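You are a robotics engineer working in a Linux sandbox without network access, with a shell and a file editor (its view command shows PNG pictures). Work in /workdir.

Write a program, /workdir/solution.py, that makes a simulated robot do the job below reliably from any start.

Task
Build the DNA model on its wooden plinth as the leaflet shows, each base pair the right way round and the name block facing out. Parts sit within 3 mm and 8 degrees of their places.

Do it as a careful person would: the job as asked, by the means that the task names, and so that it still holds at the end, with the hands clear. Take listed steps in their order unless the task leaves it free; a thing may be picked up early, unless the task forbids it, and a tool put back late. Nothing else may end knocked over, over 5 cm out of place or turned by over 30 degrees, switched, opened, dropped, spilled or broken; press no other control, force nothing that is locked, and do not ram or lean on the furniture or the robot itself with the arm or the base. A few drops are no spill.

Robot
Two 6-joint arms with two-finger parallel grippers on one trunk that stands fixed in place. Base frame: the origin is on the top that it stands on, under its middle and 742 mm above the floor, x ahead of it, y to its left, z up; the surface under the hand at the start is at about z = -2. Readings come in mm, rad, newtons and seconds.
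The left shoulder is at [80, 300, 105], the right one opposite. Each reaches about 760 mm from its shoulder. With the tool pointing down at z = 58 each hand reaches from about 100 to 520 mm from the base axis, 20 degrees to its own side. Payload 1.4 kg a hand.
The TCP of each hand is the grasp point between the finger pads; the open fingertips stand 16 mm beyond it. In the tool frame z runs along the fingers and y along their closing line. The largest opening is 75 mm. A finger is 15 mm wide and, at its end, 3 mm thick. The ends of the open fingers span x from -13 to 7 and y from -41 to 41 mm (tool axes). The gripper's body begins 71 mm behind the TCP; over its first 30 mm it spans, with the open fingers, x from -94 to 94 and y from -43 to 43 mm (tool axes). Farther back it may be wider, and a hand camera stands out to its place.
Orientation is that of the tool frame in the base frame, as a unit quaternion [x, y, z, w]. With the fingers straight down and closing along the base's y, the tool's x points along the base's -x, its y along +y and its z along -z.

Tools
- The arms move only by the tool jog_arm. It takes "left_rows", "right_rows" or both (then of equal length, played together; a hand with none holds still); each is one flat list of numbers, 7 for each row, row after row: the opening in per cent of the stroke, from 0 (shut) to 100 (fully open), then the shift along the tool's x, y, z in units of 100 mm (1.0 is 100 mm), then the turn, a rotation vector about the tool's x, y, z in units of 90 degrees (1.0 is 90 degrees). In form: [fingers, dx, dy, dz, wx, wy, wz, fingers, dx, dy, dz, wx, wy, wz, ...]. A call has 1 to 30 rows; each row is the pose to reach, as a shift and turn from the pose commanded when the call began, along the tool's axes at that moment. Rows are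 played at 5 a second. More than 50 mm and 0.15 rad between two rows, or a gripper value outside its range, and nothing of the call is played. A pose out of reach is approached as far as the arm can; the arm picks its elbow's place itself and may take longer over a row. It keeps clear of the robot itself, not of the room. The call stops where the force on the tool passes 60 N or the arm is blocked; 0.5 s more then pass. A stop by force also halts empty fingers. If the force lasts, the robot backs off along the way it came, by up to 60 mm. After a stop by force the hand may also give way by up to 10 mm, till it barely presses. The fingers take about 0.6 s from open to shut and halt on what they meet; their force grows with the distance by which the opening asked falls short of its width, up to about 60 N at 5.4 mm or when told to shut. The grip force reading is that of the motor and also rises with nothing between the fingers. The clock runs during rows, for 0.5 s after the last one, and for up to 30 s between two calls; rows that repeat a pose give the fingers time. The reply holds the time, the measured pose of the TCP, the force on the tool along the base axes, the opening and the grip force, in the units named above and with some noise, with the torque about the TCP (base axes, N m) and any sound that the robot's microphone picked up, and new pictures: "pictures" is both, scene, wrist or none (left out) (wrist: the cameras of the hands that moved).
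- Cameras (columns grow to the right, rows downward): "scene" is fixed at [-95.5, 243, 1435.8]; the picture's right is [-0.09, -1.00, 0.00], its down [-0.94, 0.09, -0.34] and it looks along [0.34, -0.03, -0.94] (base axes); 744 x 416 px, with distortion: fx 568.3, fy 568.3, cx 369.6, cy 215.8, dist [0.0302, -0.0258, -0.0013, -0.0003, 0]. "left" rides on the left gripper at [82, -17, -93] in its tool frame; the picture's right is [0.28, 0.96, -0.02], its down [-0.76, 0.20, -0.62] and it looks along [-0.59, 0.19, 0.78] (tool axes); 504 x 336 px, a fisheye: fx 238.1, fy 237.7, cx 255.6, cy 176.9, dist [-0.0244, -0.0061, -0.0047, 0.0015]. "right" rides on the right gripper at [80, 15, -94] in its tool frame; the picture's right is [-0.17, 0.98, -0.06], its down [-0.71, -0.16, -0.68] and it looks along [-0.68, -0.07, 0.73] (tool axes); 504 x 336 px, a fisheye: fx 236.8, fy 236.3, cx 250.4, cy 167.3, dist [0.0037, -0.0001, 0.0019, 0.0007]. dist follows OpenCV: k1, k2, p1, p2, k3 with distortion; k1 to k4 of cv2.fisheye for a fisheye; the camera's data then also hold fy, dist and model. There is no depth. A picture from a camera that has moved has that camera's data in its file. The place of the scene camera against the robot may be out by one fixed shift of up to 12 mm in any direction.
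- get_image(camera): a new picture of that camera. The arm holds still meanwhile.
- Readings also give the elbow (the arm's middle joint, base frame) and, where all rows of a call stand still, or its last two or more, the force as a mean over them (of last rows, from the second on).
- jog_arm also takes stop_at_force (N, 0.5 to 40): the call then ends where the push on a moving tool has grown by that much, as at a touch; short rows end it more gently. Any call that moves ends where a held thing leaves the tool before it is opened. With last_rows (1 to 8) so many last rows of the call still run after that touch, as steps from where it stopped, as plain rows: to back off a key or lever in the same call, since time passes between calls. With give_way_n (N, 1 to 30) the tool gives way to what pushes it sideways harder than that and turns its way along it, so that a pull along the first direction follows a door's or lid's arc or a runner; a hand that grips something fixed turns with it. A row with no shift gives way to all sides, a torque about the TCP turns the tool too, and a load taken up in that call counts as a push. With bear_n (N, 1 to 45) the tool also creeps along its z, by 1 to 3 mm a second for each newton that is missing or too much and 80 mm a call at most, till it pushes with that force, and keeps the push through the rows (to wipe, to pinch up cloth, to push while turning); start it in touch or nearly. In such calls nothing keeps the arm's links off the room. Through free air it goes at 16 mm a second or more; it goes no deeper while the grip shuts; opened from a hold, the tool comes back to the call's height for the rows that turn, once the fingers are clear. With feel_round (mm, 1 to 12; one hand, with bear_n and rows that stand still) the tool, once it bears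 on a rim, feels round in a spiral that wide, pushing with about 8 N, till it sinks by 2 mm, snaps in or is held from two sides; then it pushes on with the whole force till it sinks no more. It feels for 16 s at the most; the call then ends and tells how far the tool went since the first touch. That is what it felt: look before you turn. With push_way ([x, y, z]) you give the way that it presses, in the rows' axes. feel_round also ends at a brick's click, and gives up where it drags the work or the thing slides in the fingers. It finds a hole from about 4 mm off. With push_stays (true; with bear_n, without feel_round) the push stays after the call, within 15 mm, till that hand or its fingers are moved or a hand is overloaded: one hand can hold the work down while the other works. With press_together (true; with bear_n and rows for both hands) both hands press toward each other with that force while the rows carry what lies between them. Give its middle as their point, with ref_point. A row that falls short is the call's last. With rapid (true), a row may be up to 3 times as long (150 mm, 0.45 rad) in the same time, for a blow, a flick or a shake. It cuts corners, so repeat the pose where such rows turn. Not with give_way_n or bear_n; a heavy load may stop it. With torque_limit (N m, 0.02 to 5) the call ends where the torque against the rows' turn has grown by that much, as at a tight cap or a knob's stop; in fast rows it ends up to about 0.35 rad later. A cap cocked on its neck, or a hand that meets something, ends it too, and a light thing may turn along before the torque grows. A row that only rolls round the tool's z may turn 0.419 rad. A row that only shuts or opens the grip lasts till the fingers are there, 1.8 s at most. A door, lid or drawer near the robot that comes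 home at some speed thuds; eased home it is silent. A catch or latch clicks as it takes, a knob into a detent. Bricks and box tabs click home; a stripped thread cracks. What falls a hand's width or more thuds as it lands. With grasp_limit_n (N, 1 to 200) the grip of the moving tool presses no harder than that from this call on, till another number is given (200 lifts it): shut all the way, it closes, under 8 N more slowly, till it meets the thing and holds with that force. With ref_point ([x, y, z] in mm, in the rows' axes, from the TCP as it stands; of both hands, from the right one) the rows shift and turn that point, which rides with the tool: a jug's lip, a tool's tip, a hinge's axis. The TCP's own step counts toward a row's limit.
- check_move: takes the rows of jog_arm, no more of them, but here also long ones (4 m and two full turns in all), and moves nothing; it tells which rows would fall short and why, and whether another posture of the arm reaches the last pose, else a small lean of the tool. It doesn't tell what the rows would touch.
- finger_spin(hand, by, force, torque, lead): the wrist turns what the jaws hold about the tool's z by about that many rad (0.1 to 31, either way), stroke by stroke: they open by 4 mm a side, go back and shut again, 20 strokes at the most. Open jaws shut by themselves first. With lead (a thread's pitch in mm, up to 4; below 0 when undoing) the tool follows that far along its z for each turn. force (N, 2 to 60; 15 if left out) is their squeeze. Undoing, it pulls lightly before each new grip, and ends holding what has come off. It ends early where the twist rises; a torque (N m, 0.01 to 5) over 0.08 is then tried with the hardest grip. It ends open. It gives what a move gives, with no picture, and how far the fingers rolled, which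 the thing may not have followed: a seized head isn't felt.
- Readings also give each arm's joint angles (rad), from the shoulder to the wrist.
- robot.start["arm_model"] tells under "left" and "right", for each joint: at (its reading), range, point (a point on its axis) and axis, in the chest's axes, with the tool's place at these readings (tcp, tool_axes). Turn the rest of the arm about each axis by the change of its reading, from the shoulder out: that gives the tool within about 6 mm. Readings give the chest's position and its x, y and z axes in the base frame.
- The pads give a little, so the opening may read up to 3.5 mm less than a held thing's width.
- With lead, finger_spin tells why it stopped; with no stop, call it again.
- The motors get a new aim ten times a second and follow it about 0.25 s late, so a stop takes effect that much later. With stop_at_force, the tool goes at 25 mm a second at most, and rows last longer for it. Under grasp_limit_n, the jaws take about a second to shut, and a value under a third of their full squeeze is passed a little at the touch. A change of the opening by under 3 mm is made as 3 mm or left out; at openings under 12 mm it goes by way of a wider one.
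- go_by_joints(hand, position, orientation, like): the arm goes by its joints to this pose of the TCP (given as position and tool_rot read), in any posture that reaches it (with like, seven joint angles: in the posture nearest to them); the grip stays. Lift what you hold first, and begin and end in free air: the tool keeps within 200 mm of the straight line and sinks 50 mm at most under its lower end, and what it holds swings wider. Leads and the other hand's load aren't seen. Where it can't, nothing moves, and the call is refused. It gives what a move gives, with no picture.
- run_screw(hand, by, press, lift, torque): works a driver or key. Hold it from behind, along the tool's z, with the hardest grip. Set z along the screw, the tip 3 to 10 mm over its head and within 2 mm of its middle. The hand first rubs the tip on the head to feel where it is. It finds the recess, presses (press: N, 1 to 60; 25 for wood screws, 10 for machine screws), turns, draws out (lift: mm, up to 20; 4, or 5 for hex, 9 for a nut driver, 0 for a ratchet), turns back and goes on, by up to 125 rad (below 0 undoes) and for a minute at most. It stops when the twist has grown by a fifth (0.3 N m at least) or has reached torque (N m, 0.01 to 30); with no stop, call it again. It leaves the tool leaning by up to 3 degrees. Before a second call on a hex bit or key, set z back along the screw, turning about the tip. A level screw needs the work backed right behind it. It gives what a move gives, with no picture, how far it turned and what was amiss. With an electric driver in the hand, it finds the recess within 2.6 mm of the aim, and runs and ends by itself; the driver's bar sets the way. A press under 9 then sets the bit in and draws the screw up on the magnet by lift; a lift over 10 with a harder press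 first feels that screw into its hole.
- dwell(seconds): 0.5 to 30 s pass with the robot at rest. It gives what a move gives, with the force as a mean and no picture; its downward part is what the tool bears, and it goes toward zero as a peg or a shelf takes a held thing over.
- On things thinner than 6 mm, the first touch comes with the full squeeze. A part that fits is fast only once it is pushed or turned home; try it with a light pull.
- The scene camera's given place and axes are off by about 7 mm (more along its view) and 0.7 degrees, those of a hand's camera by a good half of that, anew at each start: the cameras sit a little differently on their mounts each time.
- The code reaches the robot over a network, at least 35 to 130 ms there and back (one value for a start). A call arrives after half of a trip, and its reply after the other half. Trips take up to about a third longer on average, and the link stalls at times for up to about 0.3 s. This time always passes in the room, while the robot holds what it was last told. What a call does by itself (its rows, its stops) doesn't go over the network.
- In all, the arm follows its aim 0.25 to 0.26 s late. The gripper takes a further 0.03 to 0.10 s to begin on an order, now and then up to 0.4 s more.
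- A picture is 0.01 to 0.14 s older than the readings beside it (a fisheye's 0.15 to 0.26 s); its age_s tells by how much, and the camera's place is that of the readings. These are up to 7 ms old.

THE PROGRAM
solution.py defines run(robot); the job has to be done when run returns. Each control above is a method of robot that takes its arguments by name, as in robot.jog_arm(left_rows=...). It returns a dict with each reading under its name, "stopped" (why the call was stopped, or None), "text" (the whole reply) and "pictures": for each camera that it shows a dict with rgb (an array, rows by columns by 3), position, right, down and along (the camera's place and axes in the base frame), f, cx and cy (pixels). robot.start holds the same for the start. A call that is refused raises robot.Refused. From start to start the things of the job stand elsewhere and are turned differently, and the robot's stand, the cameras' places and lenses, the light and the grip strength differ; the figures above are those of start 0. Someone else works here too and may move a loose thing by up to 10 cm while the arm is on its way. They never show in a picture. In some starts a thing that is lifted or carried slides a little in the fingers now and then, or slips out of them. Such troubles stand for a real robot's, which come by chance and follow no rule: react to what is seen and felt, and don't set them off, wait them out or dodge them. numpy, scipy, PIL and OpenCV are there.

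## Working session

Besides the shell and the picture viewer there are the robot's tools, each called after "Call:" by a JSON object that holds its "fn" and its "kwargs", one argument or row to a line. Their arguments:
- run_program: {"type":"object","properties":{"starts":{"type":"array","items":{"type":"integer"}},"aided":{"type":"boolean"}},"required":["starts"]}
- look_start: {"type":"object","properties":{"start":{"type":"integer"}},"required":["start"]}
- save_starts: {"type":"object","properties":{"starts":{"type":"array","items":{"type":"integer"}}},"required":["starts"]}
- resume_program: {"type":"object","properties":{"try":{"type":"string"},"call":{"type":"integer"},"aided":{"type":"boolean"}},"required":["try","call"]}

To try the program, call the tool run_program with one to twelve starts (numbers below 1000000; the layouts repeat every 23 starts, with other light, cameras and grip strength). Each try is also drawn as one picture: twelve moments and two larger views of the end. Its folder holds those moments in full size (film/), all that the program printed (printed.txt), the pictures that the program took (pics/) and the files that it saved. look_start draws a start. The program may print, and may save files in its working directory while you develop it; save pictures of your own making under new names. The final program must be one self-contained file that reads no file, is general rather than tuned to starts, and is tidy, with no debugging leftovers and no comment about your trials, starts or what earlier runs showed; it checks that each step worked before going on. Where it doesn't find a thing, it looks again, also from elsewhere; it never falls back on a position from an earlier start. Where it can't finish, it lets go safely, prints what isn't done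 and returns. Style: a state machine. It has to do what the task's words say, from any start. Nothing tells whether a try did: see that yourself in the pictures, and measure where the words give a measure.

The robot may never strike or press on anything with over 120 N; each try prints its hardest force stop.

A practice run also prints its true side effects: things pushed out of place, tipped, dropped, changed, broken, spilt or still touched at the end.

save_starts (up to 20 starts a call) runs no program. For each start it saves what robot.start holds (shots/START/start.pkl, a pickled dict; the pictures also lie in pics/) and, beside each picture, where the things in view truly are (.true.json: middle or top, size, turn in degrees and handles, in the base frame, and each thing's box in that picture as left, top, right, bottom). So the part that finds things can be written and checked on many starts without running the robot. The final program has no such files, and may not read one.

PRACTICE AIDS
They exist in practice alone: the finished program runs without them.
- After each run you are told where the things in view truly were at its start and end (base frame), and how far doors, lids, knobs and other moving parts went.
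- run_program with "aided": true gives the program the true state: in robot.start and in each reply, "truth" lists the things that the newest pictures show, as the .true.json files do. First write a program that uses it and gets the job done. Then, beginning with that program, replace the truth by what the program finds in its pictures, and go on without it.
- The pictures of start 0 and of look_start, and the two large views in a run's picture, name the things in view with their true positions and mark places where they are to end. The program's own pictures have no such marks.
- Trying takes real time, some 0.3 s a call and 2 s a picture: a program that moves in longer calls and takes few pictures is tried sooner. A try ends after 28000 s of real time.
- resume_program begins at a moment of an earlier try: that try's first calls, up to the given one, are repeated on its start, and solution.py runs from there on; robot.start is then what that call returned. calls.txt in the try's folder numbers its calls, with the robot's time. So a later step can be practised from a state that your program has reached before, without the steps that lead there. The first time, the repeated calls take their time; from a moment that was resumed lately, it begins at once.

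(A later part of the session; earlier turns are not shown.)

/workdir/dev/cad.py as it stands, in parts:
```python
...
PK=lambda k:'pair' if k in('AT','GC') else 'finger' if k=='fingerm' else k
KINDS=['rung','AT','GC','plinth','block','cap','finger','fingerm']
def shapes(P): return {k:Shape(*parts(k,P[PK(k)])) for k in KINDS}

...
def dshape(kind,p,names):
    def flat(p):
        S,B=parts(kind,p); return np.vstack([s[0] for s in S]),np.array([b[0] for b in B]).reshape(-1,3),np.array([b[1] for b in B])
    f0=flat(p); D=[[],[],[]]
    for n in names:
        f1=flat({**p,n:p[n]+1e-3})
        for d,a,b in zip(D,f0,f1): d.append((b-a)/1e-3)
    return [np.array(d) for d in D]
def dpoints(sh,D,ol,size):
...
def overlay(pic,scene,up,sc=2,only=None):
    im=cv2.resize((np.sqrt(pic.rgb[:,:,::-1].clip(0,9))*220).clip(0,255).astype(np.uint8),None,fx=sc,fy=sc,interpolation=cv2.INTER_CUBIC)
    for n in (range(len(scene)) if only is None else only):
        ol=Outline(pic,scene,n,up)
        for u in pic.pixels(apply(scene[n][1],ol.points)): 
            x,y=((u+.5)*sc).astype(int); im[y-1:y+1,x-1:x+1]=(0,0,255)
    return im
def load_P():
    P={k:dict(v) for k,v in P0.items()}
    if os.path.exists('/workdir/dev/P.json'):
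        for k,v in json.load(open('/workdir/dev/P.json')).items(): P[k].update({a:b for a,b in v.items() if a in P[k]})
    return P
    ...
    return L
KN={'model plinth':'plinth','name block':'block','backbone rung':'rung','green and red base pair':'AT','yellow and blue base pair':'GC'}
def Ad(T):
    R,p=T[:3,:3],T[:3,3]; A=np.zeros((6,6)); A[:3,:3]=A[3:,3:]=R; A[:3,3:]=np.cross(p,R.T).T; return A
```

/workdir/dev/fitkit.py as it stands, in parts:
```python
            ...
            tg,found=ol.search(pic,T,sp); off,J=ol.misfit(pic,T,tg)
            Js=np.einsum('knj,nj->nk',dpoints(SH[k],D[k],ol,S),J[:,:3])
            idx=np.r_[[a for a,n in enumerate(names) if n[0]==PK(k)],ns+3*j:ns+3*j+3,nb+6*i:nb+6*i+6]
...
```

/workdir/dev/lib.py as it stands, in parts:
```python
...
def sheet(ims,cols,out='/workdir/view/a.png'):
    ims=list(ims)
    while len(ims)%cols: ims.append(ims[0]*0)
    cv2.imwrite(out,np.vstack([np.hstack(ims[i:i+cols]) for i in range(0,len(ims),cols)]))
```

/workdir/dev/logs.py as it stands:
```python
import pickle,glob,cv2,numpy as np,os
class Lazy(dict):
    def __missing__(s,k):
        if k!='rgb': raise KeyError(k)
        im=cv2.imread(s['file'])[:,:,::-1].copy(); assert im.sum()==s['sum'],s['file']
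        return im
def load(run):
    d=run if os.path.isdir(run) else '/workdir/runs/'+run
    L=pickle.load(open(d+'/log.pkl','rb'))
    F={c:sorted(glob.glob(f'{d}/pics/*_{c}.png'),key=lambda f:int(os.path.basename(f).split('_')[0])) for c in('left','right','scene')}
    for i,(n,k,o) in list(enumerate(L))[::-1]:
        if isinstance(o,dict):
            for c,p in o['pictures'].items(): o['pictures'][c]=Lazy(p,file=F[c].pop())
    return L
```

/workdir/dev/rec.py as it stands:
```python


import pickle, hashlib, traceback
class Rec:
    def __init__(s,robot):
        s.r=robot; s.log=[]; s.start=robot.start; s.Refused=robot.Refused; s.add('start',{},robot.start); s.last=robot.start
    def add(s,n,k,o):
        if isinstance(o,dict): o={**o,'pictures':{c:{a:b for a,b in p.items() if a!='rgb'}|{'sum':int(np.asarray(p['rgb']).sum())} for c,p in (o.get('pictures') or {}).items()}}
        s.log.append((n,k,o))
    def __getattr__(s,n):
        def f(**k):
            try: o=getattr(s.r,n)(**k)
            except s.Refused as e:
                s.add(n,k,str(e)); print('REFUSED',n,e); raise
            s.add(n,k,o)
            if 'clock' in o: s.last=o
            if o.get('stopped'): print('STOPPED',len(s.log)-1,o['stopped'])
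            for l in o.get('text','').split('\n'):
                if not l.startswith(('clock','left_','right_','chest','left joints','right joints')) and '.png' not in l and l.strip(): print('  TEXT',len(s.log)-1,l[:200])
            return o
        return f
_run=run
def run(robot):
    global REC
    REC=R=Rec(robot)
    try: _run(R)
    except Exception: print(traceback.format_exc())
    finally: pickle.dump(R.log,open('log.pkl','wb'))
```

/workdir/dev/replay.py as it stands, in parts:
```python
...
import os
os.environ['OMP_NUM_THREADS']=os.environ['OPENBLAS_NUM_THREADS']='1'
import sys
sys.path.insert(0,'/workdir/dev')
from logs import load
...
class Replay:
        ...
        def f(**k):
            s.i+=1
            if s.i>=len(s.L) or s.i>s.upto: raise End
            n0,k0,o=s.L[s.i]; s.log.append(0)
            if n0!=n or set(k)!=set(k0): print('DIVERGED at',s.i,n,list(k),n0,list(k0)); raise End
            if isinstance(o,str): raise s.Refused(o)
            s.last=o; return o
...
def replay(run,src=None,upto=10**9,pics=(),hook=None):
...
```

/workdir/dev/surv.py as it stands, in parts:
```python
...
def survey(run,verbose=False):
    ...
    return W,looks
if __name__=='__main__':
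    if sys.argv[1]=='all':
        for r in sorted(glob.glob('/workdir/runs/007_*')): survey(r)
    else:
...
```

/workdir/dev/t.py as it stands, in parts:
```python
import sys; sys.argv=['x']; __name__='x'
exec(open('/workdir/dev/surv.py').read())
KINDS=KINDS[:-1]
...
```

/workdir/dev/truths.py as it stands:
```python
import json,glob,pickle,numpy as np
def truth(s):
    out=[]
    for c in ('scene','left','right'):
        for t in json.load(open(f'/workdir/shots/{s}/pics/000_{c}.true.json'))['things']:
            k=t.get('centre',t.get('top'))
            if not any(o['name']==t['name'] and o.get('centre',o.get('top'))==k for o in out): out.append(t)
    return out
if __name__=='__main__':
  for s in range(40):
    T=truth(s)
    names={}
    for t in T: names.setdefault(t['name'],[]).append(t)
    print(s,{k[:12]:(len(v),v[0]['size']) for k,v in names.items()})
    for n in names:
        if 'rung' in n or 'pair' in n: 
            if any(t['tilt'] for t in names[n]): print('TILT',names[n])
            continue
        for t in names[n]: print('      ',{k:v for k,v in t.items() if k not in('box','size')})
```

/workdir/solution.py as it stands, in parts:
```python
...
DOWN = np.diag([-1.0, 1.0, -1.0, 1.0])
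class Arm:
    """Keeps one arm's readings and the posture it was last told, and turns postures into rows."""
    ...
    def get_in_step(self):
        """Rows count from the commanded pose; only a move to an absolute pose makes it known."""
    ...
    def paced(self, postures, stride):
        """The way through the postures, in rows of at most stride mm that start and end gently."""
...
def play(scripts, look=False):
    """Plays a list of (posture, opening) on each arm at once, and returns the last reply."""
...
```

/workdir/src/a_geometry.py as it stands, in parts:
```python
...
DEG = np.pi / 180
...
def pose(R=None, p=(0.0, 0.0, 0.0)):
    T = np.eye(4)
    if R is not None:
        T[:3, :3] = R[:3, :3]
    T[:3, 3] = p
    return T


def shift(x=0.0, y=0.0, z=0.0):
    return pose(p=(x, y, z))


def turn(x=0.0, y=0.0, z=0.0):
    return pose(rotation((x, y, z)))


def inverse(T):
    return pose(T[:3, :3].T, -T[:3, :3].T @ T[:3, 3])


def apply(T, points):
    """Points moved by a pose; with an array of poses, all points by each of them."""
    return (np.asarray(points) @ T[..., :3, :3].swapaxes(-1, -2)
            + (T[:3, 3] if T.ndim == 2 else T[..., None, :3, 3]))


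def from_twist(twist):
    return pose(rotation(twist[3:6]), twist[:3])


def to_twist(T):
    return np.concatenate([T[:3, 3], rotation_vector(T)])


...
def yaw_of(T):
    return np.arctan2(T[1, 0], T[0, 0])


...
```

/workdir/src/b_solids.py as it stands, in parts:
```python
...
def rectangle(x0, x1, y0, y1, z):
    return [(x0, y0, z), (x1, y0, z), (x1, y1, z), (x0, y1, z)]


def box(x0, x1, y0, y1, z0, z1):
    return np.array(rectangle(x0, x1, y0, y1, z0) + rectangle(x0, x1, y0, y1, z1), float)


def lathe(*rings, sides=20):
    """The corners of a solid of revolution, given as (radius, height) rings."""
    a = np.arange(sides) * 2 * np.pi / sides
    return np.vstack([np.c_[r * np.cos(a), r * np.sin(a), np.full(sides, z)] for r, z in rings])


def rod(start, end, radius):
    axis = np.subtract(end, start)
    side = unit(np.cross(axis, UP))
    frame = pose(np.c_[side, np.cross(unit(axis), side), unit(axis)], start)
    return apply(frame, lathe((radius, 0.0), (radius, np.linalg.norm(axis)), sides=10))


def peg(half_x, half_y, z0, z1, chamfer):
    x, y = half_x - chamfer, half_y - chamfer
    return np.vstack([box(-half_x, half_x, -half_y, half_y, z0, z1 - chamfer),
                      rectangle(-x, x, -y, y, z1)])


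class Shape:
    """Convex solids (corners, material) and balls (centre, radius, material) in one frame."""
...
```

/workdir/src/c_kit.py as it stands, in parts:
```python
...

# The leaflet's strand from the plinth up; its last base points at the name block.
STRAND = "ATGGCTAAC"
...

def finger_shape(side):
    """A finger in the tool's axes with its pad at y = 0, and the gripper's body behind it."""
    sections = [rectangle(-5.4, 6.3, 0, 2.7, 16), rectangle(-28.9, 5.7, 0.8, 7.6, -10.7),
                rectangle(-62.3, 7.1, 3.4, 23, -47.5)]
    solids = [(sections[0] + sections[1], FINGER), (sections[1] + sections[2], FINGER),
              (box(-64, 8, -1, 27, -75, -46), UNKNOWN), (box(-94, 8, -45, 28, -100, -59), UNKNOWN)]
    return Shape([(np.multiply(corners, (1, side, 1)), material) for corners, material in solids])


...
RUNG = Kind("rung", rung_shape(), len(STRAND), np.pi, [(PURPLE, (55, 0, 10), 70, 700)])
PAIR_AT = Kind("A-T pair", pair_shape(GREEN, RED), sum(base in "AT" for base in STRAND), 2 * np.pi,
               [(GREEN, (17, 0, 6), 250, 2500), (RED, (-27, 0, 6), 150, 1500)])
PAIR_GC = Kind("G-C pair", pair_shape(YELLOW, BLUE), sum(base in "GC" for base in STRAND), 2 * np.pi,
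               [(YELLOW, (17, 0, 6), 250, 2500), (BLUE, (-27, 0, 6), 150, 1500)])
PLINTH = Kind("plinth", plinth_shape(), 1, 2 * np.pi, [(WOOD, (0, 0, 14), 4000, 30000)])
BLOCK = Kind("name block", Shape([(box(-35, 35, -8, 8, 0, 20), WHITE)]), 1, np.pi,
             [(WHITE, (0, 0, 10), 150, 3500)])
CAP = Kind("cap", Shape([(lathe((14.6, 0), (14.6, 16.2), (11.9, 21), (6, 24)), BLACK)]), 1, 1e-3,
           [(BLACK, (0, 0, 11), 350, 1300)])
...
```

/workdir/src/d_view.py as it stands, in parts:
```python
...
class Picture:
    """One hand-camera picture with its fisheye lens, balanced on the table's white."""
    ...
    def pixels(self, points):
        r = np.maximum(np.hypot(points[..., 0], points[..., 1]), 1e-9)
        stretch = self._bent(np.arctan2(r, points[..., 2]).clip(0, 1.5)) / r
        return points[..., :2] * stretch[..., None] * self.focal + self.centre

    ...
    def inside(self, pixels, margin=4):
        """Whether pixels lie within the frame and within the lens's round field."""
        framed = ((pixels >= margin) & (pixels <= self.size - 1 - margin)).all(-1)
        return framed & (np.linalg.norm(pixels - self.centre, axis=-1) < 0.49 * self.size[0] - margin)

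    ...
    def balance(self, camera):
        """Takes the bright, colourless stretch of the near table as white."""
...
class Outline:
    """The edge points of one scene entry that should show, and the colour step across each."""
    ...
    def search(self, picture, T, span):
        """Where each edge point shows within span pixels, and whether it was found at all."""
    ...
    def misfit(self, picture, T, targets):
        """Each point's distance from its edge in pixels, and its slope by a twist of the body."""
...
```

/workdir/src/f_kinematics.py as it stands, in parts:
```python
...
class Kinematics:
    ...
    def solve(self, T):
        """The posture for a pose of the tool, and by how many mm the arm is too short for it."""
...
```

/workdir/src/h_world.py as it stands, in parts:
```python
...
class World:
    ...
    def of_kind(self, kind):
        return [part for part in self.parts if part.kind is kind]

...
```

View /workdir/view/a.png

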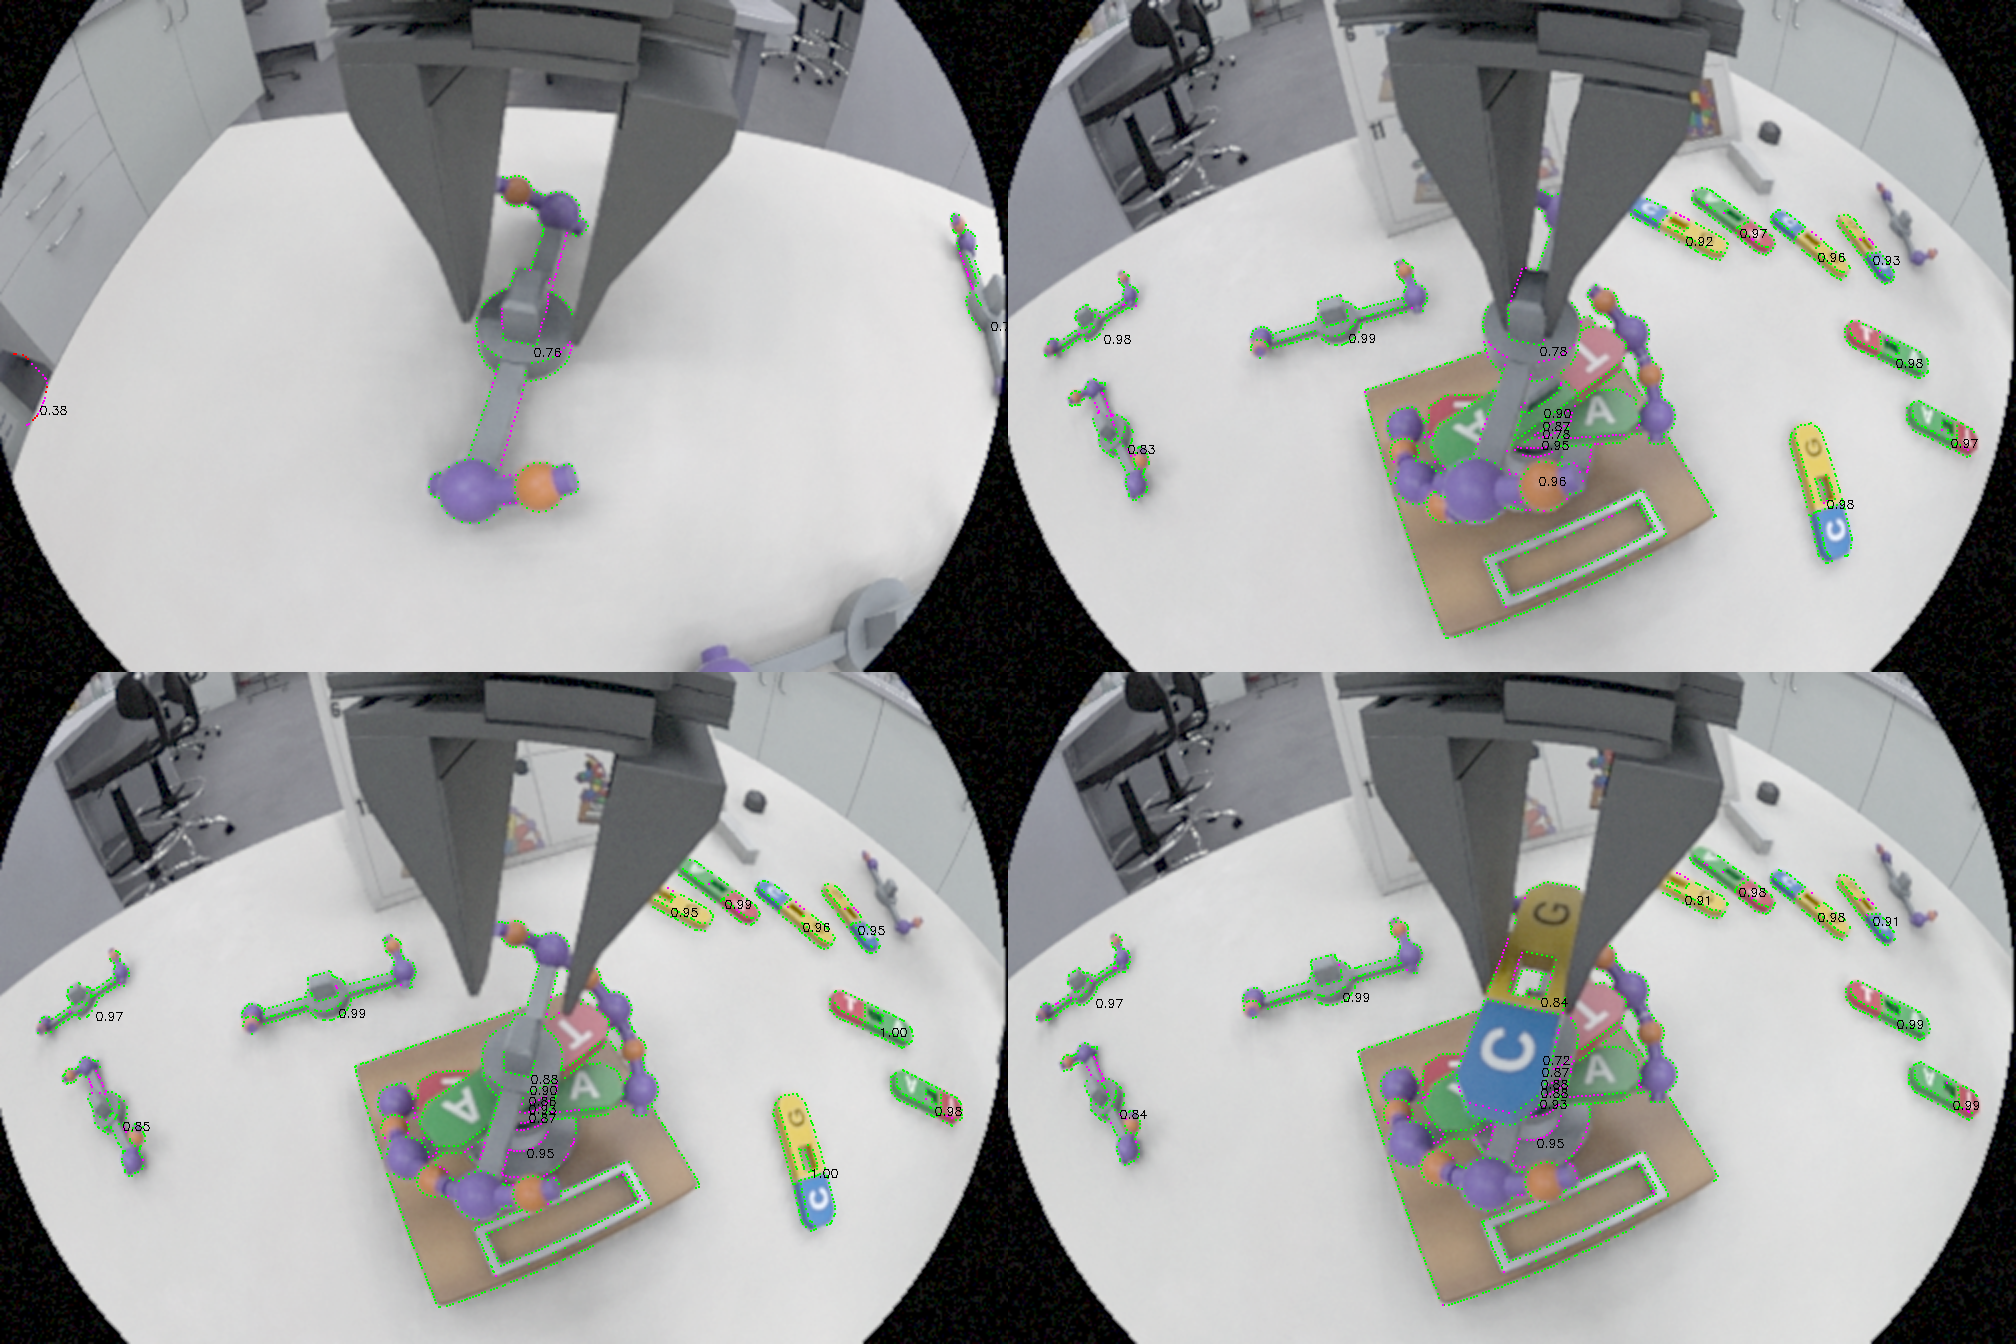

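```bash
cd /workdir && cat > dev/grab.py <<'EOF'
# grab.py RUN...: replays and stores per look the camera and the bodies' poses
import sys,pickle
sys.path.insert(0,'/workdir/dev')
from replay import *
for run in sys.argv[1:]:
    out=[]
    def hook(G,R,lk):
        W=lk.world;h=lk.hand
        out.append(dict(call=R.i,side=h.arm.side,C=h.camera.pose(),jaws=h.jaws.pose(),gap=h.arm.gap,fing=[f.pose() for f in h.fingers],size=W.size,z=W.table.local[2,3],force=h.arm.force,
          parts=[(id(p),p.kind.name,'table' if p.parent is W.table else 'hand' if any(p.parent is x.jaws for x in W.hands) else 'tower',p.pose(),p in lk.fits) for p in W.parts]))
        G.setdefault('KEEP',[]).extend(W.parts)
    so=sys.stdout; sys.stdout=open('/dev/null','w'); replay(run,hook=hook); sys.stdout=so
    pickle.dump(out,open(run+'/grab.pkl','wb')); print(run,len(out))
EOF
cat > dev/fitkit2.py <<'EOF'
import os
os.environ['OMP_NUM_THREADS']=os.environ['OPENBLAS_NUM_THREADS']='1'
from cad import *
from logs import load
run=sys.argv[1]; S=float(sys.argv[2])
P=load_P()
L=load(run); V=pickle.load(open(run+'/grab.pkl','rb'))
V=[v for i,v in enumerate(V) if i>=12 and v['force'][2]<2]
NM={'rung':'rung','A-T pair':'AT','G-C pair':'GC','plinth':'plinth','cap':'cap','name block':'block'}
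pics=[Picture(L[v['call']][2]['pictures'][v['side']]) for v in V]
for p,v in zip(pics,V): p.balance(v['C'])
z0=np.median([v['z'] for v in V])
Cs=[v['C'] for v in V]; Cp=[c.copy() for c in Cs]
B={}; use=[]
for v in V:
    u=[]
    for i,k,w,T,seen in v['parts']:
        key=(i,w)
        if w=='hand': T=inverse(v['C'])@T
        else: T=shift(*T[:2,3],z0 if w=='table' else T[2,3])@turn(z=yaw_of(T))
        if w=='table':
            while key in B and np.linalg.norm(B[key][1][:2,3]-T[:2,3])>3: key=key+(1,)
        B[key]=[NM[k],T,w]; u.append(key)
    use.append(u)
keys=list(B); B0={k:B[k][1].copy() for k in B}
names=[(k,n) for k in('rung','pair','plinth','block','cap') for n in P[k]]
ns=len(names); nb=ns+6*len(B); N=nb+6*len(V)
def mkscene(i):
    v=V[i]; return [(SH[B[k][0]],B[k][1] if B[k][2]=='hand' else inverse(Cs[i])@B[k][1],S) for k in use[i]]+[(SH[n],inverse(v['C'])@f,1.) for n,f in zip(('finger','fingerm'),v['fing'])]
for it,span in enumerate([4,4,3,3,2,2,2]):
    SH=shapes(P); D={k:dshape(k,P[PK(k)],list(P[PK(k)])) for k in KINDS[:6]}
    H=np.zeros((N,N)); g=np.zeros(N); Q=[];RES={}
    for i,pic in enumerate(pics):
        scene=mkscene(i); q=[]
        for jj,key in enumerate(use[i]):
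            k,Tb,w_=B[key]; j=keys.index(key); T=scene[jj][1]
            if np.linalg.norm(T[:3,3])>330: continue
            ol=Outline(pic,scene,jj,Cs[i][2,:3],0.1)
            if len(ol.points)<12: continue
            tg,found=ol.search(pic,T,span); off,J=ol.misfit(pic,T,tg)
            Js=np.einsum('knj,nj->nk',dpoints(SH[k],D[k],ol,S),J[:,:3])
            idx=np.r_[[a for a,n in enumerate(names) if n[0]==PK(k)],ns+6*j:ns+6*j+6,nb+6*i:nb+6*i+6]
            J=np.c_[Js,J,-J@Ad(inverse(T))*(w_!='hand')]
            wd=0.3*span; w=found*ol.trust/(1+(off/wd)**2)**2/wd**2*(.3 if w_=='hand' else 1)
            H[np.ix_(idx,idx)]+=(J.T*w)@J; g[idx]-=(J.T*w)@off; q+=list(found&(abs(off)<.9)); RES.setdefault(k,[]).extend(np.where(found,off,9)[ol.trust==1])
        ii=np.arange(nb+6*i,nb+6*i+6); K=3/np.r_[[2]*3,[.5*DEG]*3]**2; H[ii,ii]+=K; g[ii]-=K*to_twist(inverse(Cp[i])@Cs[i]); Q.append(np.mean(q) if q else 0)
    for j,key in enumerate(keys):
        ii=np.arange(ns+6*j,ns+6*j+6); K=1/np.array({'table':[3,3,1e-3,1e-5,1e-5,.1],'tower':[3,3,3,1e-5,1e-5,.1],'hand':[3,3,3,.1,.1,.1]}[B[key][2]])**2
        H[ii,ii]+=K; g[ii]-=K*to_twist(inverse(B0[key])@B[key][1])
    ii=np.arange(ns); H[ii,ii]+=4
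    x=np.linalg.solve(H,g)
    for (k,n),d in zip(names,x): P[k][n]+=d
    for j,key in enumerate(keys): B[key][1]=B[key][1]@from_twist(x[ns+6*j:ns+6*j+6])
    Cs=[C@from_twist(x[nb+6*i:nb+6*i+6]) for i,C in enumerate(Cs)]
    print(span,np.mean(Q).round(3),{k:round(float(np.median(np.abs(v))),2) for k,v in RES.items()})
for k in P:
    if k!='finger': print(k,{a:round(float(b),2) for a,b in P[k].items()})
pl=[b for b in B.values() if b[0]=='plinth'][-1][1]
for b in B.values():
    if b[2]=='tower': T=inverse(pl)@b[1]; print(b[0],T[:3,3]/S,round(yaw_of(T)/DEG,2))
json.dump(P,open('/workdir/dev/P2.json','w'))
ims=[]
for c in map(int,sys.argv[3:]):
    i=min(range(len(V)),key=lambda i:abs(V[i]['call']-c)); im=overlay(pics[i],mkscene(i),Cs[i][2,:3],4)[::-1,::-1]; ims.append(im[300:1100,750:1350])
if ims: cv2.imwrite('/workdir/view/a.png',np.hstack(ims))
EOF
python dev/grab.py runs/009_start0 && cd dev && time python fitkit2.py /workdir/runs/009_start0 0.9864 91 55 106
```

```text
runs/009_start0 117
4 0.82 {'plinth': 0.38, 'rung': 0.32, 'AT': 0.2, 'GC': 0.17}
4 0.857 {'plinth': 0.22, 'rung': 0.18, 'AT': 0.13, 'GC': 0.11}
3 0.863 {'plinth': 0.21, 'rung': 0.17, 'AT': 0.13, 'GC': 0.11}
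3 0.864 {'plinth': 0.21, 'rung': 0.17, 'AT': 0.13, 'GC': 0.11}
2 0.866 {'plinth': 0.21, 'rung': 0.17, 'AT': 0.13, 'GC': 0.11}
2 0.865 {'plinth': 0.2, 'rung': 0.17, 'AT': 0.13, 'GC': 0.1}
2 0.865 {'plinth': 0.2, 'rung': 0.17, 'AT': 0.13, 'GC': 0.1}
rung {'hr': 14.97, 'hh': 9.52, 'px': 7.94, 'py': 5.01, 'pz': 25.79, 'ch': 1.85, 'aw': 3.89, 'a0': 2.03, 'a1': 7.67, 'R': 55.04, 'bz': 9.52, 'br': 8.11, 'ox': 52.63, 'oy': 16.04, 'oz': 18.46, 'orr': 5.65, 'rr': 3.52, 'ex': 50.1, 'ey': 22.78, 'ez': 22.2, 'sx': 54.17, 'sy': -9.95, 'sz': 3.9, 'ac': 0.8}
pair {'L': 43.76, 'W': 10.77, 'H': 8.08, 'cx': 6.79, 'cy': 4.95, 'hx': 8.33, 'hy': 5.38, 'sp': 11.96}
plinth {'a': 69.61, 'h': 21.23, 'dr': 29.14, 'dh': 29.09, 'hr': 15.29, 'hh': 46.16, 'pz': 52.38, 'px': 8.19, 'py': 4.97, 'fy': -53.08, 'fx': 36.01, 'fw': 8.68, 'ft': 3.62, 'fh': 26.56, 'ang': 123.99, 'bev': 2.19, 'dr2': 27.0, 'dh0': 26.6, 'bev0': 4.56}
block {'a': 34.83, 'b': 7.97, 'h': 18.71}
cap {'r': 14.6, 'h0': 15.74, 'r1': 11.87, 'h1': 20.48, 'r2': 5.93, 'h': 23.56}
rung [ 0.01 -0.34 46.27] -20.6
AT [ 0.08 -0.47 56.26] -20.37
rung [-0.03 -0.76 65.26] 15.59
AT [-0.02 -0.83 75.  ] -164.51
rung [ 0.14 -0.79 83.9 ] 51.77
GC [ 0.11 -1.18 93.96] 51.65
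real	0m36.689s
user	0m35.458s
sys	0m1.210s
```

View /workdir/view/a.png

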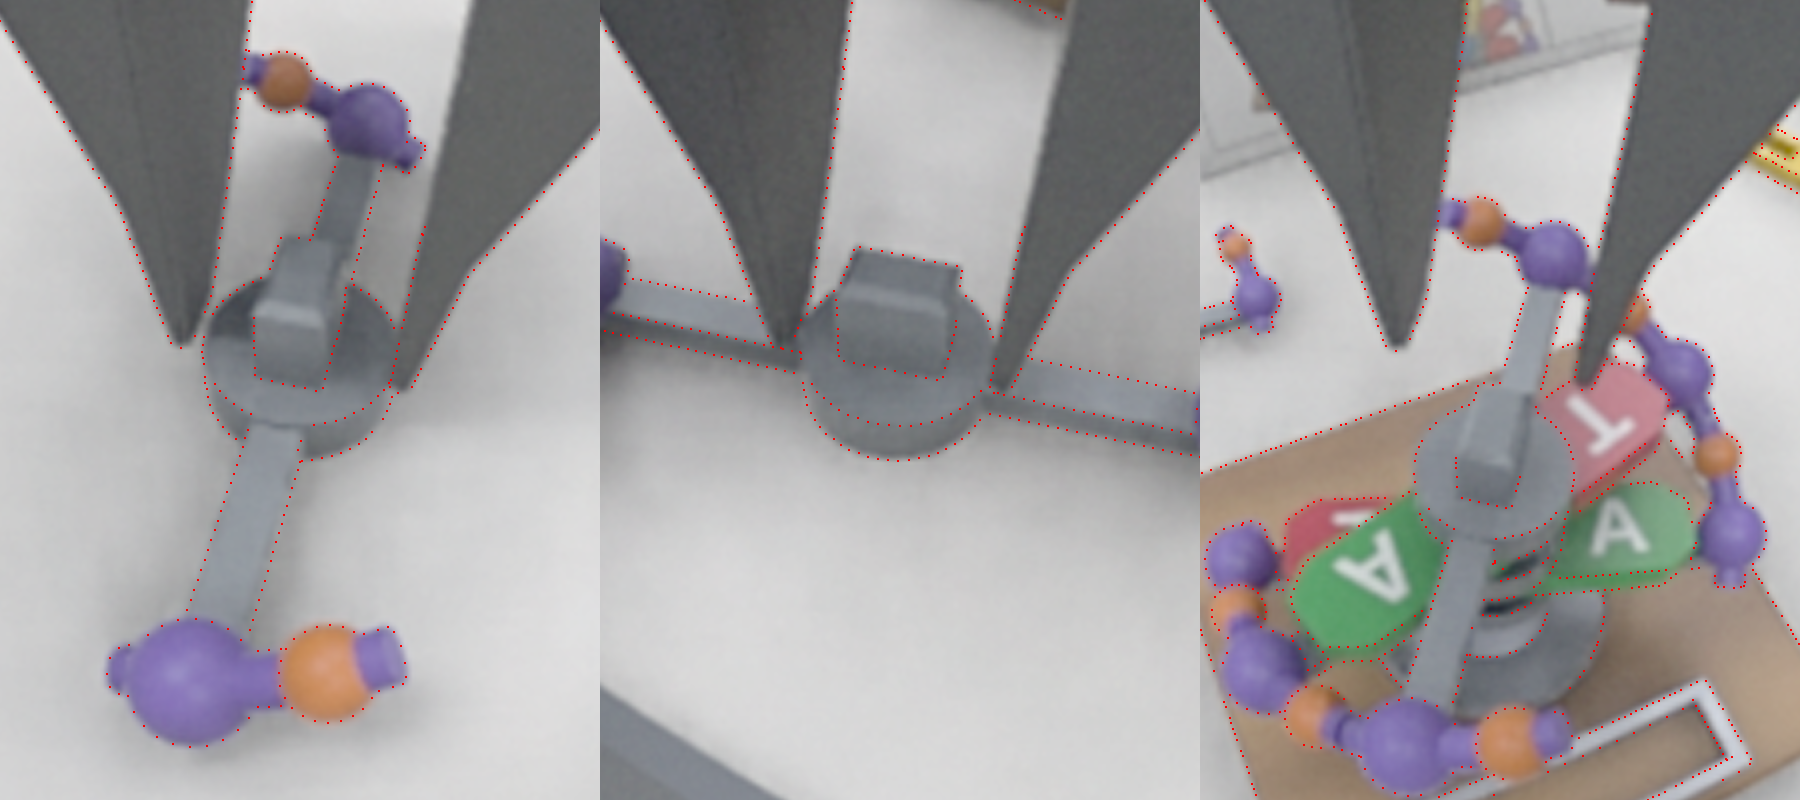

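```bash
cd /workdir && cp dev/P2.json dev/P.json && python - <<'EOF'
import re
s=open('src/c_kit.py').read()
a=s.index('# The leaflet\'s strand'); b=s.index('def finger_shape')
s=s[:a]+'''# The leaflet's strand from the plinth up, and where its first base points on the plinth.
STRAND = "ATGGCTAAC"
FIRST_TURN, TWIST, RISE = -20 * DEG, 36 * DEG, 18.85
HUB_HEIGHT, PAIR_HEIGHT, PEG_TOP = 9.7, 8.1, 25.8
PLINTH_TOP, PLINTH_HUB, FRAME_Y = 21.2, 46.2, -53.0


def rung_shape():
    solids = [(lathe((15, 0), (15, HUB_HEIGHT)), GREY), (peg(8, 5, HUB_HEIGHT, PEG_TOP, 1.9), GREY)]
    balls = []
    sugar, phosphate = (55, 0, 9.5), (52.6, 16.05, 18.45)
    backbone = [(54.15, -9.95, 3.9), sugar, phosphate, (50.1, 22.8, 22.2)]
    for T in (turn(), turn(z=np.pi)):
        solids.append((apply(T, box(12, 55, -3.9, 3.9, 2.0, 7.7)), GREY))
        solids += [(apply(T, rod(a, b, 3.5)), PURPLE) for a, b in zip(backbone, backbone[1:])]
        balls += [(apply(T, sugar), 8.1, PURPLE), (apply(T, phosphate), 5.65, ORANGE)]
    return Shape(solids, balls)


def pair_shape(long_colour, short_colour):
    def end(x):
        outline = ((abs(x), 10.8), (37, 10.8), (43.75, 5.8))
        return np.vstack([box(a, a, -b, b, 0, PAIR_HEIGHT) for a, b in outline]) * (np.sign(x), 1, 1)

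    walls = ((-8.3, 8.3, 5.4, 10.8), (-8.3, 8.3, -10.8, -5.4), (-12, -8.3, -10.8, 10.8))
    return Shape([(end(8.3), long_colour), (end(-12), short_colour)]
                 + [(box(*wall, 0, PAIR_HEIGHT), long_colour) for wall in walls])


def plinth_shape():
    slab = np.vstack([peg(69.6, 69.6, 4.5, PLINTH_TOP, 2.2), rectangle(-65, 65, -65, 65, 0)])
    frame = ((-39.6, 39.6, 8.7, 12.3), (-39.6, 39.6, -12.3, -8.7), (36, 39.6, -8.7, 8.7),
             (-39.6, -36, -8.7, 8.7))
    return Shape([(slab, WOOD), (lathe((29.1, PLINTH_TOP), (29.1, 26.6), (15.3, 29.1), sides=32), STEEL),
                  (lathe((15.3, 29.1), (15.3, PLINTH_HUB)), STEEL),
                  (apply(turn(z=FIRST_TURN - TWIST), peg(8, 5, PLINTH_HUB, 52.6, 1.6)), STEEL)]
                 + [(box(*wall, PLINTH_TOP, 26.6) + (0, FRAME_Y, 0), STEEL) for wall in frame])


'''+s[b:]
s=s.replace('box(-35, 35, -8, 8, 0, 20)','box(-34.9, 34.9, -8, 8, 0, 19)').replace('lathe((14.6, 0), (14.6, 16.2), (11.9, 21), (6, 24))','lathe((14.6, 0), (14.6, 15.8), (11.9, 20.5), (6, 23.6))')
open('src/c_kit.py','w').write(s)
EOF
cat > dev/blk.py <<'EOF'
exec(open('/workdir/dev/surv.py').read().split("if __name__")[0])
KINDS=KINDS[:-1]
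rows=[]
for r in sorted(glob.glob('/workdir/runs/007_*')):
    W,looks=survey(r); tr=truth(int(r.split('start')[1])); b=[t for t in tr if t['name']=='name block']
    if not b: continue
    b=b[0]; print(b); off=W.of_kind(PLINTH)[0].pose()[:2,3]-tr[0]['centre'][:2]
    T=shift(*(b['centre'][:2]+off),W.table.local[2,3])@turn(z=b['yaw']*DEG); ims=[]
    for lk in sorted(looks,key=lambda l:np.linalg.norm(l.cam[:3,3]-T[:3,3])):
        X=inverse(lk.cam)@T; u=lk.picture.pixels(apply(X,[0,0,10.]))
        if not lk.picture.inside(u,10): continue
        im=cv2.getRectSubPix((lk.picture.rgb[:,:,::-1]*200).clip(0,255).astype(np.uint8),(90,70),tuple(map(float,u)))[::-1,::-1]
        im=cv2.resize(im,None,fx=3,fy=3,interpolation=cv2.INTER_CUBIC); e=inverse(X)[:3,3]
        cv2.putText(im,f'{e[0]:.0f} {e[1]:.0f} {e[2]:.0f}',(2,14),0,.5,(0,0,255)); ims.append(im)
    rows+=(ims+[ims[0]*0]*6)[:6]
sheet(rows,6)
EOF
python dev/blk.py | cut -c1-250
```

```text
/workdir/runs/007_start1 t 5.5 scale 1.071 true 1.071 z -0.9 0.0 {'plin': [5], 'rung': [11, 5, 7, 8, 6, 8, 5, 4, 3], 'A-T ': [11, 11, 10, 6, 7], 'G-C ': [10, 5, 5, 3], 'cap': [1]} err [ 0.74 -0.41] 999.4 F [8, 8, 8, 8]
{'name': 'name block', 'centre': [363.0, -167.0, 10.0], 'size': [75.0, 17.0, 21.0], 'yaw': 28.0, 'tilt': 0, 'foot_top_z': [0.0, 21.0]}
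/workdir/runs/007_start13 t 5.4 scale 1.044 true 1.043 z -8.1 -9.0 {'plin': [5], 'rung': [11, 6, 8, 8, 7, 6, 6, 7, 3], 'A-T ': [10, 10, 10, 8, 4], 'G-C ': [10, 4, 3, 3], 'cap': [7]} err [ 0.01 -1.02] 1000.0 F [8, 8, 8, 8]
{'name': 'name block', 'centre': [346.0, -266.0, 1.0], 'size': [73.0, 17.0, 21.0], 'yaw': -45.0, 'tilt': 0, 'foot_top_z': [-9.0, 12.0], 'box': [503, 253, 532, 274]}
/workdir/runs/007_start17 t 5.5 scale 1.019 true 1.021 z -6.0 -7.0 {'plin': [2], 'rung': [8, 8, 8, 3, 5, 6, 3, 5, 3], 'A-T ': [10, 8, 6, 7, 3], 'G-C ': [10, 11, 11, 4], 'cap': [10]} err [1.02 0.22] 998.8 F [8, 8, 8, 8]
{'name': 'name block', 'centre': [419.0, -92.0, 3.0], 'size': [72.0, 16.0, 20.0], 'yaw': 6.0, 'tilt': 0, 'foot_top_z': [-7.0, 14.0]}
/workdir/runs/007_start2 t 5.6 scale 0.970 true 0.971 z -6.9 -7.0 {'plin': [8], 'rung': [9, 8, 13, 11, 6, 10, 6, 8, 5], 'A-T ': [4, 6, 6, 5, 2], 'G-C ': [5, 5, 8, 6], 'cap': [7]} err [ 0.05 -0.66] 999.7 F [8, 8, 8, 8]
{'name': 'name block', 'centre': [578.0, -510.0, 3.0], 'size': [68.0, 15.0, 19.0], 'yaw': 12.0, 'tilt': 0, 'foot_top_z': [-7.0, 13.0], 'box': [348, 85, 369, 95]}
/workdir/runs/007_start22 t 5.4 scale 0.937 true 0.943 z 0.1 0.0 {'plin': [9], 'rung': [8, 7, 4, 10, 4, 5, 4, 2], 'A-T ': [10, 7, 7, 5, 7], 'G-C ': [11, 12, 11, 4], 'cap': [6]} err [-0.04 -0.69] 999.7 F [8, 8, 8, 8]
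{'name': 'name block', 'centre': [349.0, -140.0, 9.0], 'size': [66.0, 15.0, 19.0], 'yaw': -39.0, 'tilt': 0, 'foot_top_z': [0.0, 18.0], 'box': [450, 142, 459, 156]}
/workdir/runs/007_start3 t 5.1 scale 0.962 true 0.964 z -6.9 -9.0 {'plin': [8], 'rung': [9, 9, 7, 11, 11, 6, 7, 3, 2], 'A-T ': [7, 6, 7, 3, 2], 'G-C ': [8, 8, 6, 4], 'cap': [2]} err [-1.34  0.75] 1000.3 F [8, 8, 8, 8]
{'name': 'name block', 'centre': [619.0, -547.0, 1.0], 'size': [68.0, 15.0, 19.0], 'yaw': 108.0, 'tilt': 0, 'foot_top_z': [-9.0, 11.0], 'box': [518, 233, 548, 250]}
/workdir/runs/007_start5 t 4.6 scale 0.944 true 0.943 z -5.6 -6.0 {'plin': [5], 'rung': [9, 12, 12, 11, 11, 8, 4, 2, 2], 'A-T ': [5, 7, 7, 4, 3], 'G-C ': [6, 8, 2, 2], 'cap': [2]} err [ 1.27 -0.1 ] 999.1 F [8, 8, 8, 8]
{'name': 'name block', 'centre': [320.0, -634.0, 3.0], 'size': [66.0, 15.0, 19.0], 'yaw': -146.0, 'tilt': 0, 'foot_top_z': [-6.0, 13.0], 'box': [488, 275, 496, 295]}
/workdir/runs/007_start8 t 5.8 scale 0.964 true 0.964 z -5.5 -6.0 {'plin': [6], 'rung': [5, 8, 9, 6, 6, 11, 5, 4, 5], 'A-T ': [10, 11, 10, 5, 4], 'G-C ': [9, 12, 8, 7], 'cap': [6]} err [0.2  0.41] 998.8 F [8, 8, 8, 8]
{'name': 'name block', 'centre': [281.0, -181.0, 3.0], 'size': [68.0, 15.0, 19.0], 'yaw': -24.0, 'tilt': 0, 'foot_top_z': [-6.0, 13.0], 'box': [444, 338, 475, 354]}
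```

View /workdir/view/a.png

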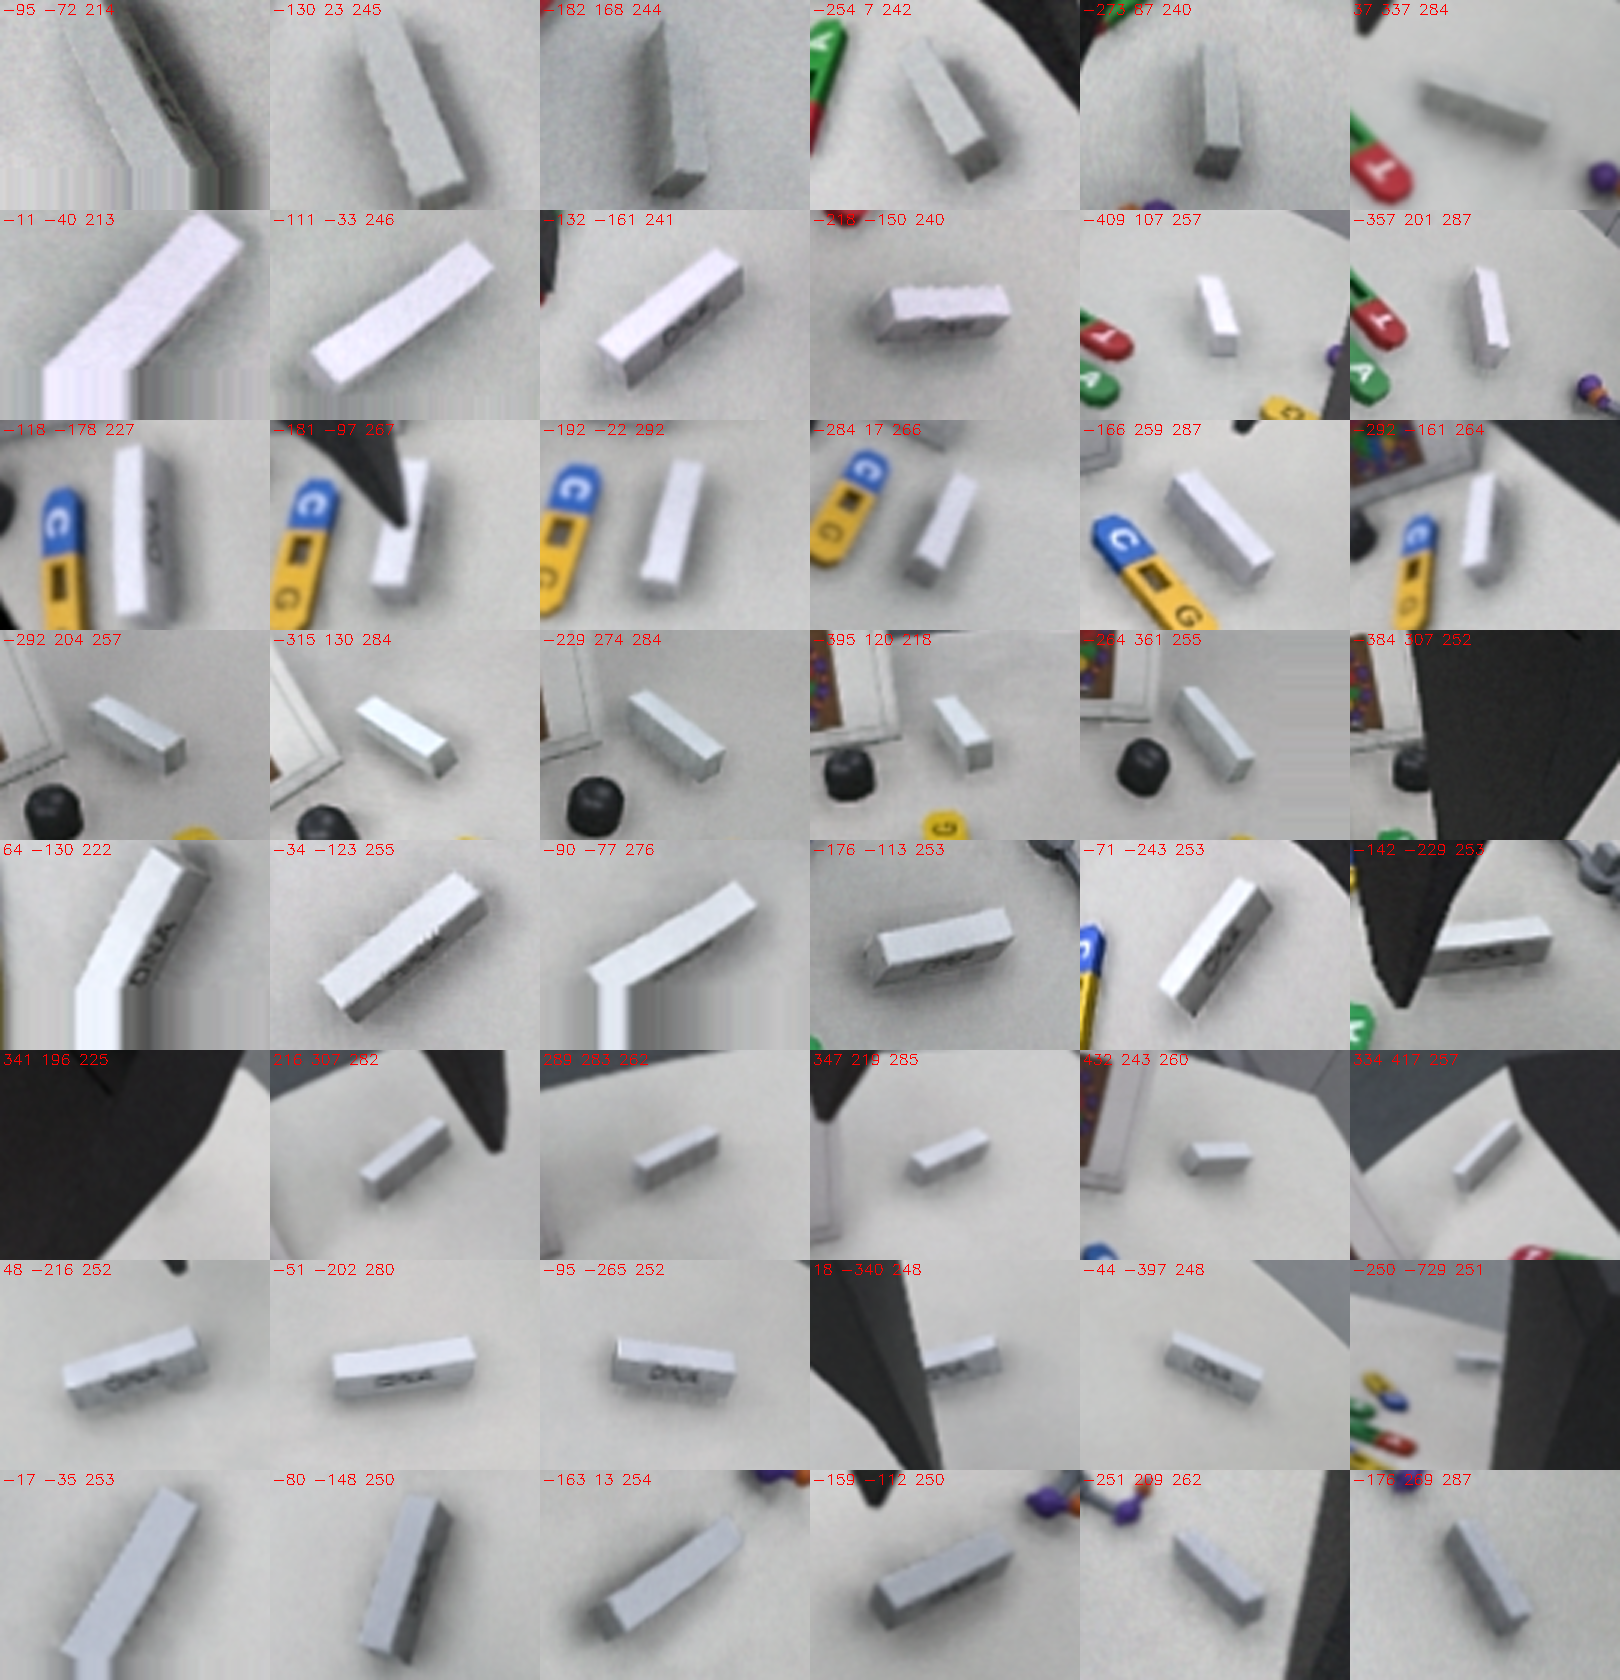

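```bash
cd /workdir && cat > dev/p6.py <<'EOF'
KINDS=KINDS[:-1]
def run(robot):
    arms=[Arm(robot,s) for s in('left','right')]
    for a in arms: a.get_in_step()
    for r,z,lean,azs in((300,200,16,(35,-35)),(170,160,4,(-50,0,50))):
        for az in azs:
            S={}
            for a in arms:
                T=shift(*a.kin.base[:2])@turn(z=az*DEG)@shift(r,0,z)@turn(y=-lean*DEG)@DOWN
                S[a]=[(p,75.) for p in a.paced([a.kin.solve(T)[0].clip(a.kin.low+.04,a.kin.high-.04)],38)]; S[a]+=S[a][-1:]
            play(S,True)
EOF
cat src/*.py dev/p6.py dev/rec.py > solution.py
cat > dev/t.py <<'EOF'
exec(open('/workdir/dev/lib.py').read())
L=load('009_start0'); V=pickle.load(open('/workdir/runs/009_start0/grab.pkl','rb'))
for v in V[::4]:
    p=Picture(L[v['call']][2]['pictures'][v['side']]); p.balance(v['C']); w=p.raw.mean((0,1))/p.rgb.mean((0,1))
    print(v['call'],v['side'],w.round(),p.raw.mean().round(),np.median(p.raw[322:334,215:290].reshape(-1,3),0),end=' | ')
EOF
python dev/t.py
```

```text
0 left [148. 149. 163.] 98.0 [11. 12. 13.] | 4 left [176. 177. 193.] 107.0 [16. 16. 18.] | 6 left [168. 169. 185.] 112.0 [14. 14. 16.] | 8 left [166. 167. 183.] 113.0 [21.5 22.5 25. ] | 13 left [159. 159. 174.] 100.0 [4. 5. 5.] | 17 left [157. 157. 172.] 99.0 [4. 5. 5.] | 21 left [162. 163. 179.] 103.0 [4. 5. 6.] | 26 left [155. 156. 171.] 96.0 [22. 23. 26.] | 30 left [158. 159. 174.] 93.0 [22. 22. 25.] | 34 left [153. 154. 169.] 90.0 [21. 21. 24.] | 39 left [156. 157. 172.] 97.0 [6. 7. 8.] | 43 left [148. 149. 163.] 93.0 [11.5 12.  15. ] | 47 left [150. 151. 165.] 95.0 [12.  13.  14.5] | 52 left [156. 157. 172.] 99.0 [29.  30.5 34. ] | 57 left [159. 160. 175.] 96.0 [4. 5. 6.] | 61 left [173. 174. 190.] 113.0 [5. 6. 7.] | 65 left [155. 156. 170.] 101.0 [4. 5. 6.]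 | 70 left [167. 168. 183.] 110.0 [6. 7. 8.] | 75 left [151. 152. 167.] 108.0 [6. 7. 8.] | 79 left [169. 169. 185.] 104.0 [6. 6. 7.] | 83 left [168. 168. 183.] 105.0 [6. 7. 7.] | 88 left [171. 171. 188.] 106.0 [25. 26. 29.] | 93 left [148. 149. 164.] 101.0 [3. 4. 4.] | 97 left [165. 166. 181.] 106.0 [6. 6. 7.] | 101 left [168. 169. 184.] 108.0 [6. 7. 8.] | 106 left [160. 161. 176.] 105.0 [ 7.  8. 10.] | 111 left [152. 153. 167.] 104.0 [5. 5. 6.] | 115 left [163. 164. 179.] 106.0 [6. 7. 8.] | 119 left [165. 166. 181.] 106.0 [6. 7. 8.] | 124 left [156. 157. 171.] 101.0 [22.5 23.5 26.5] | 
```

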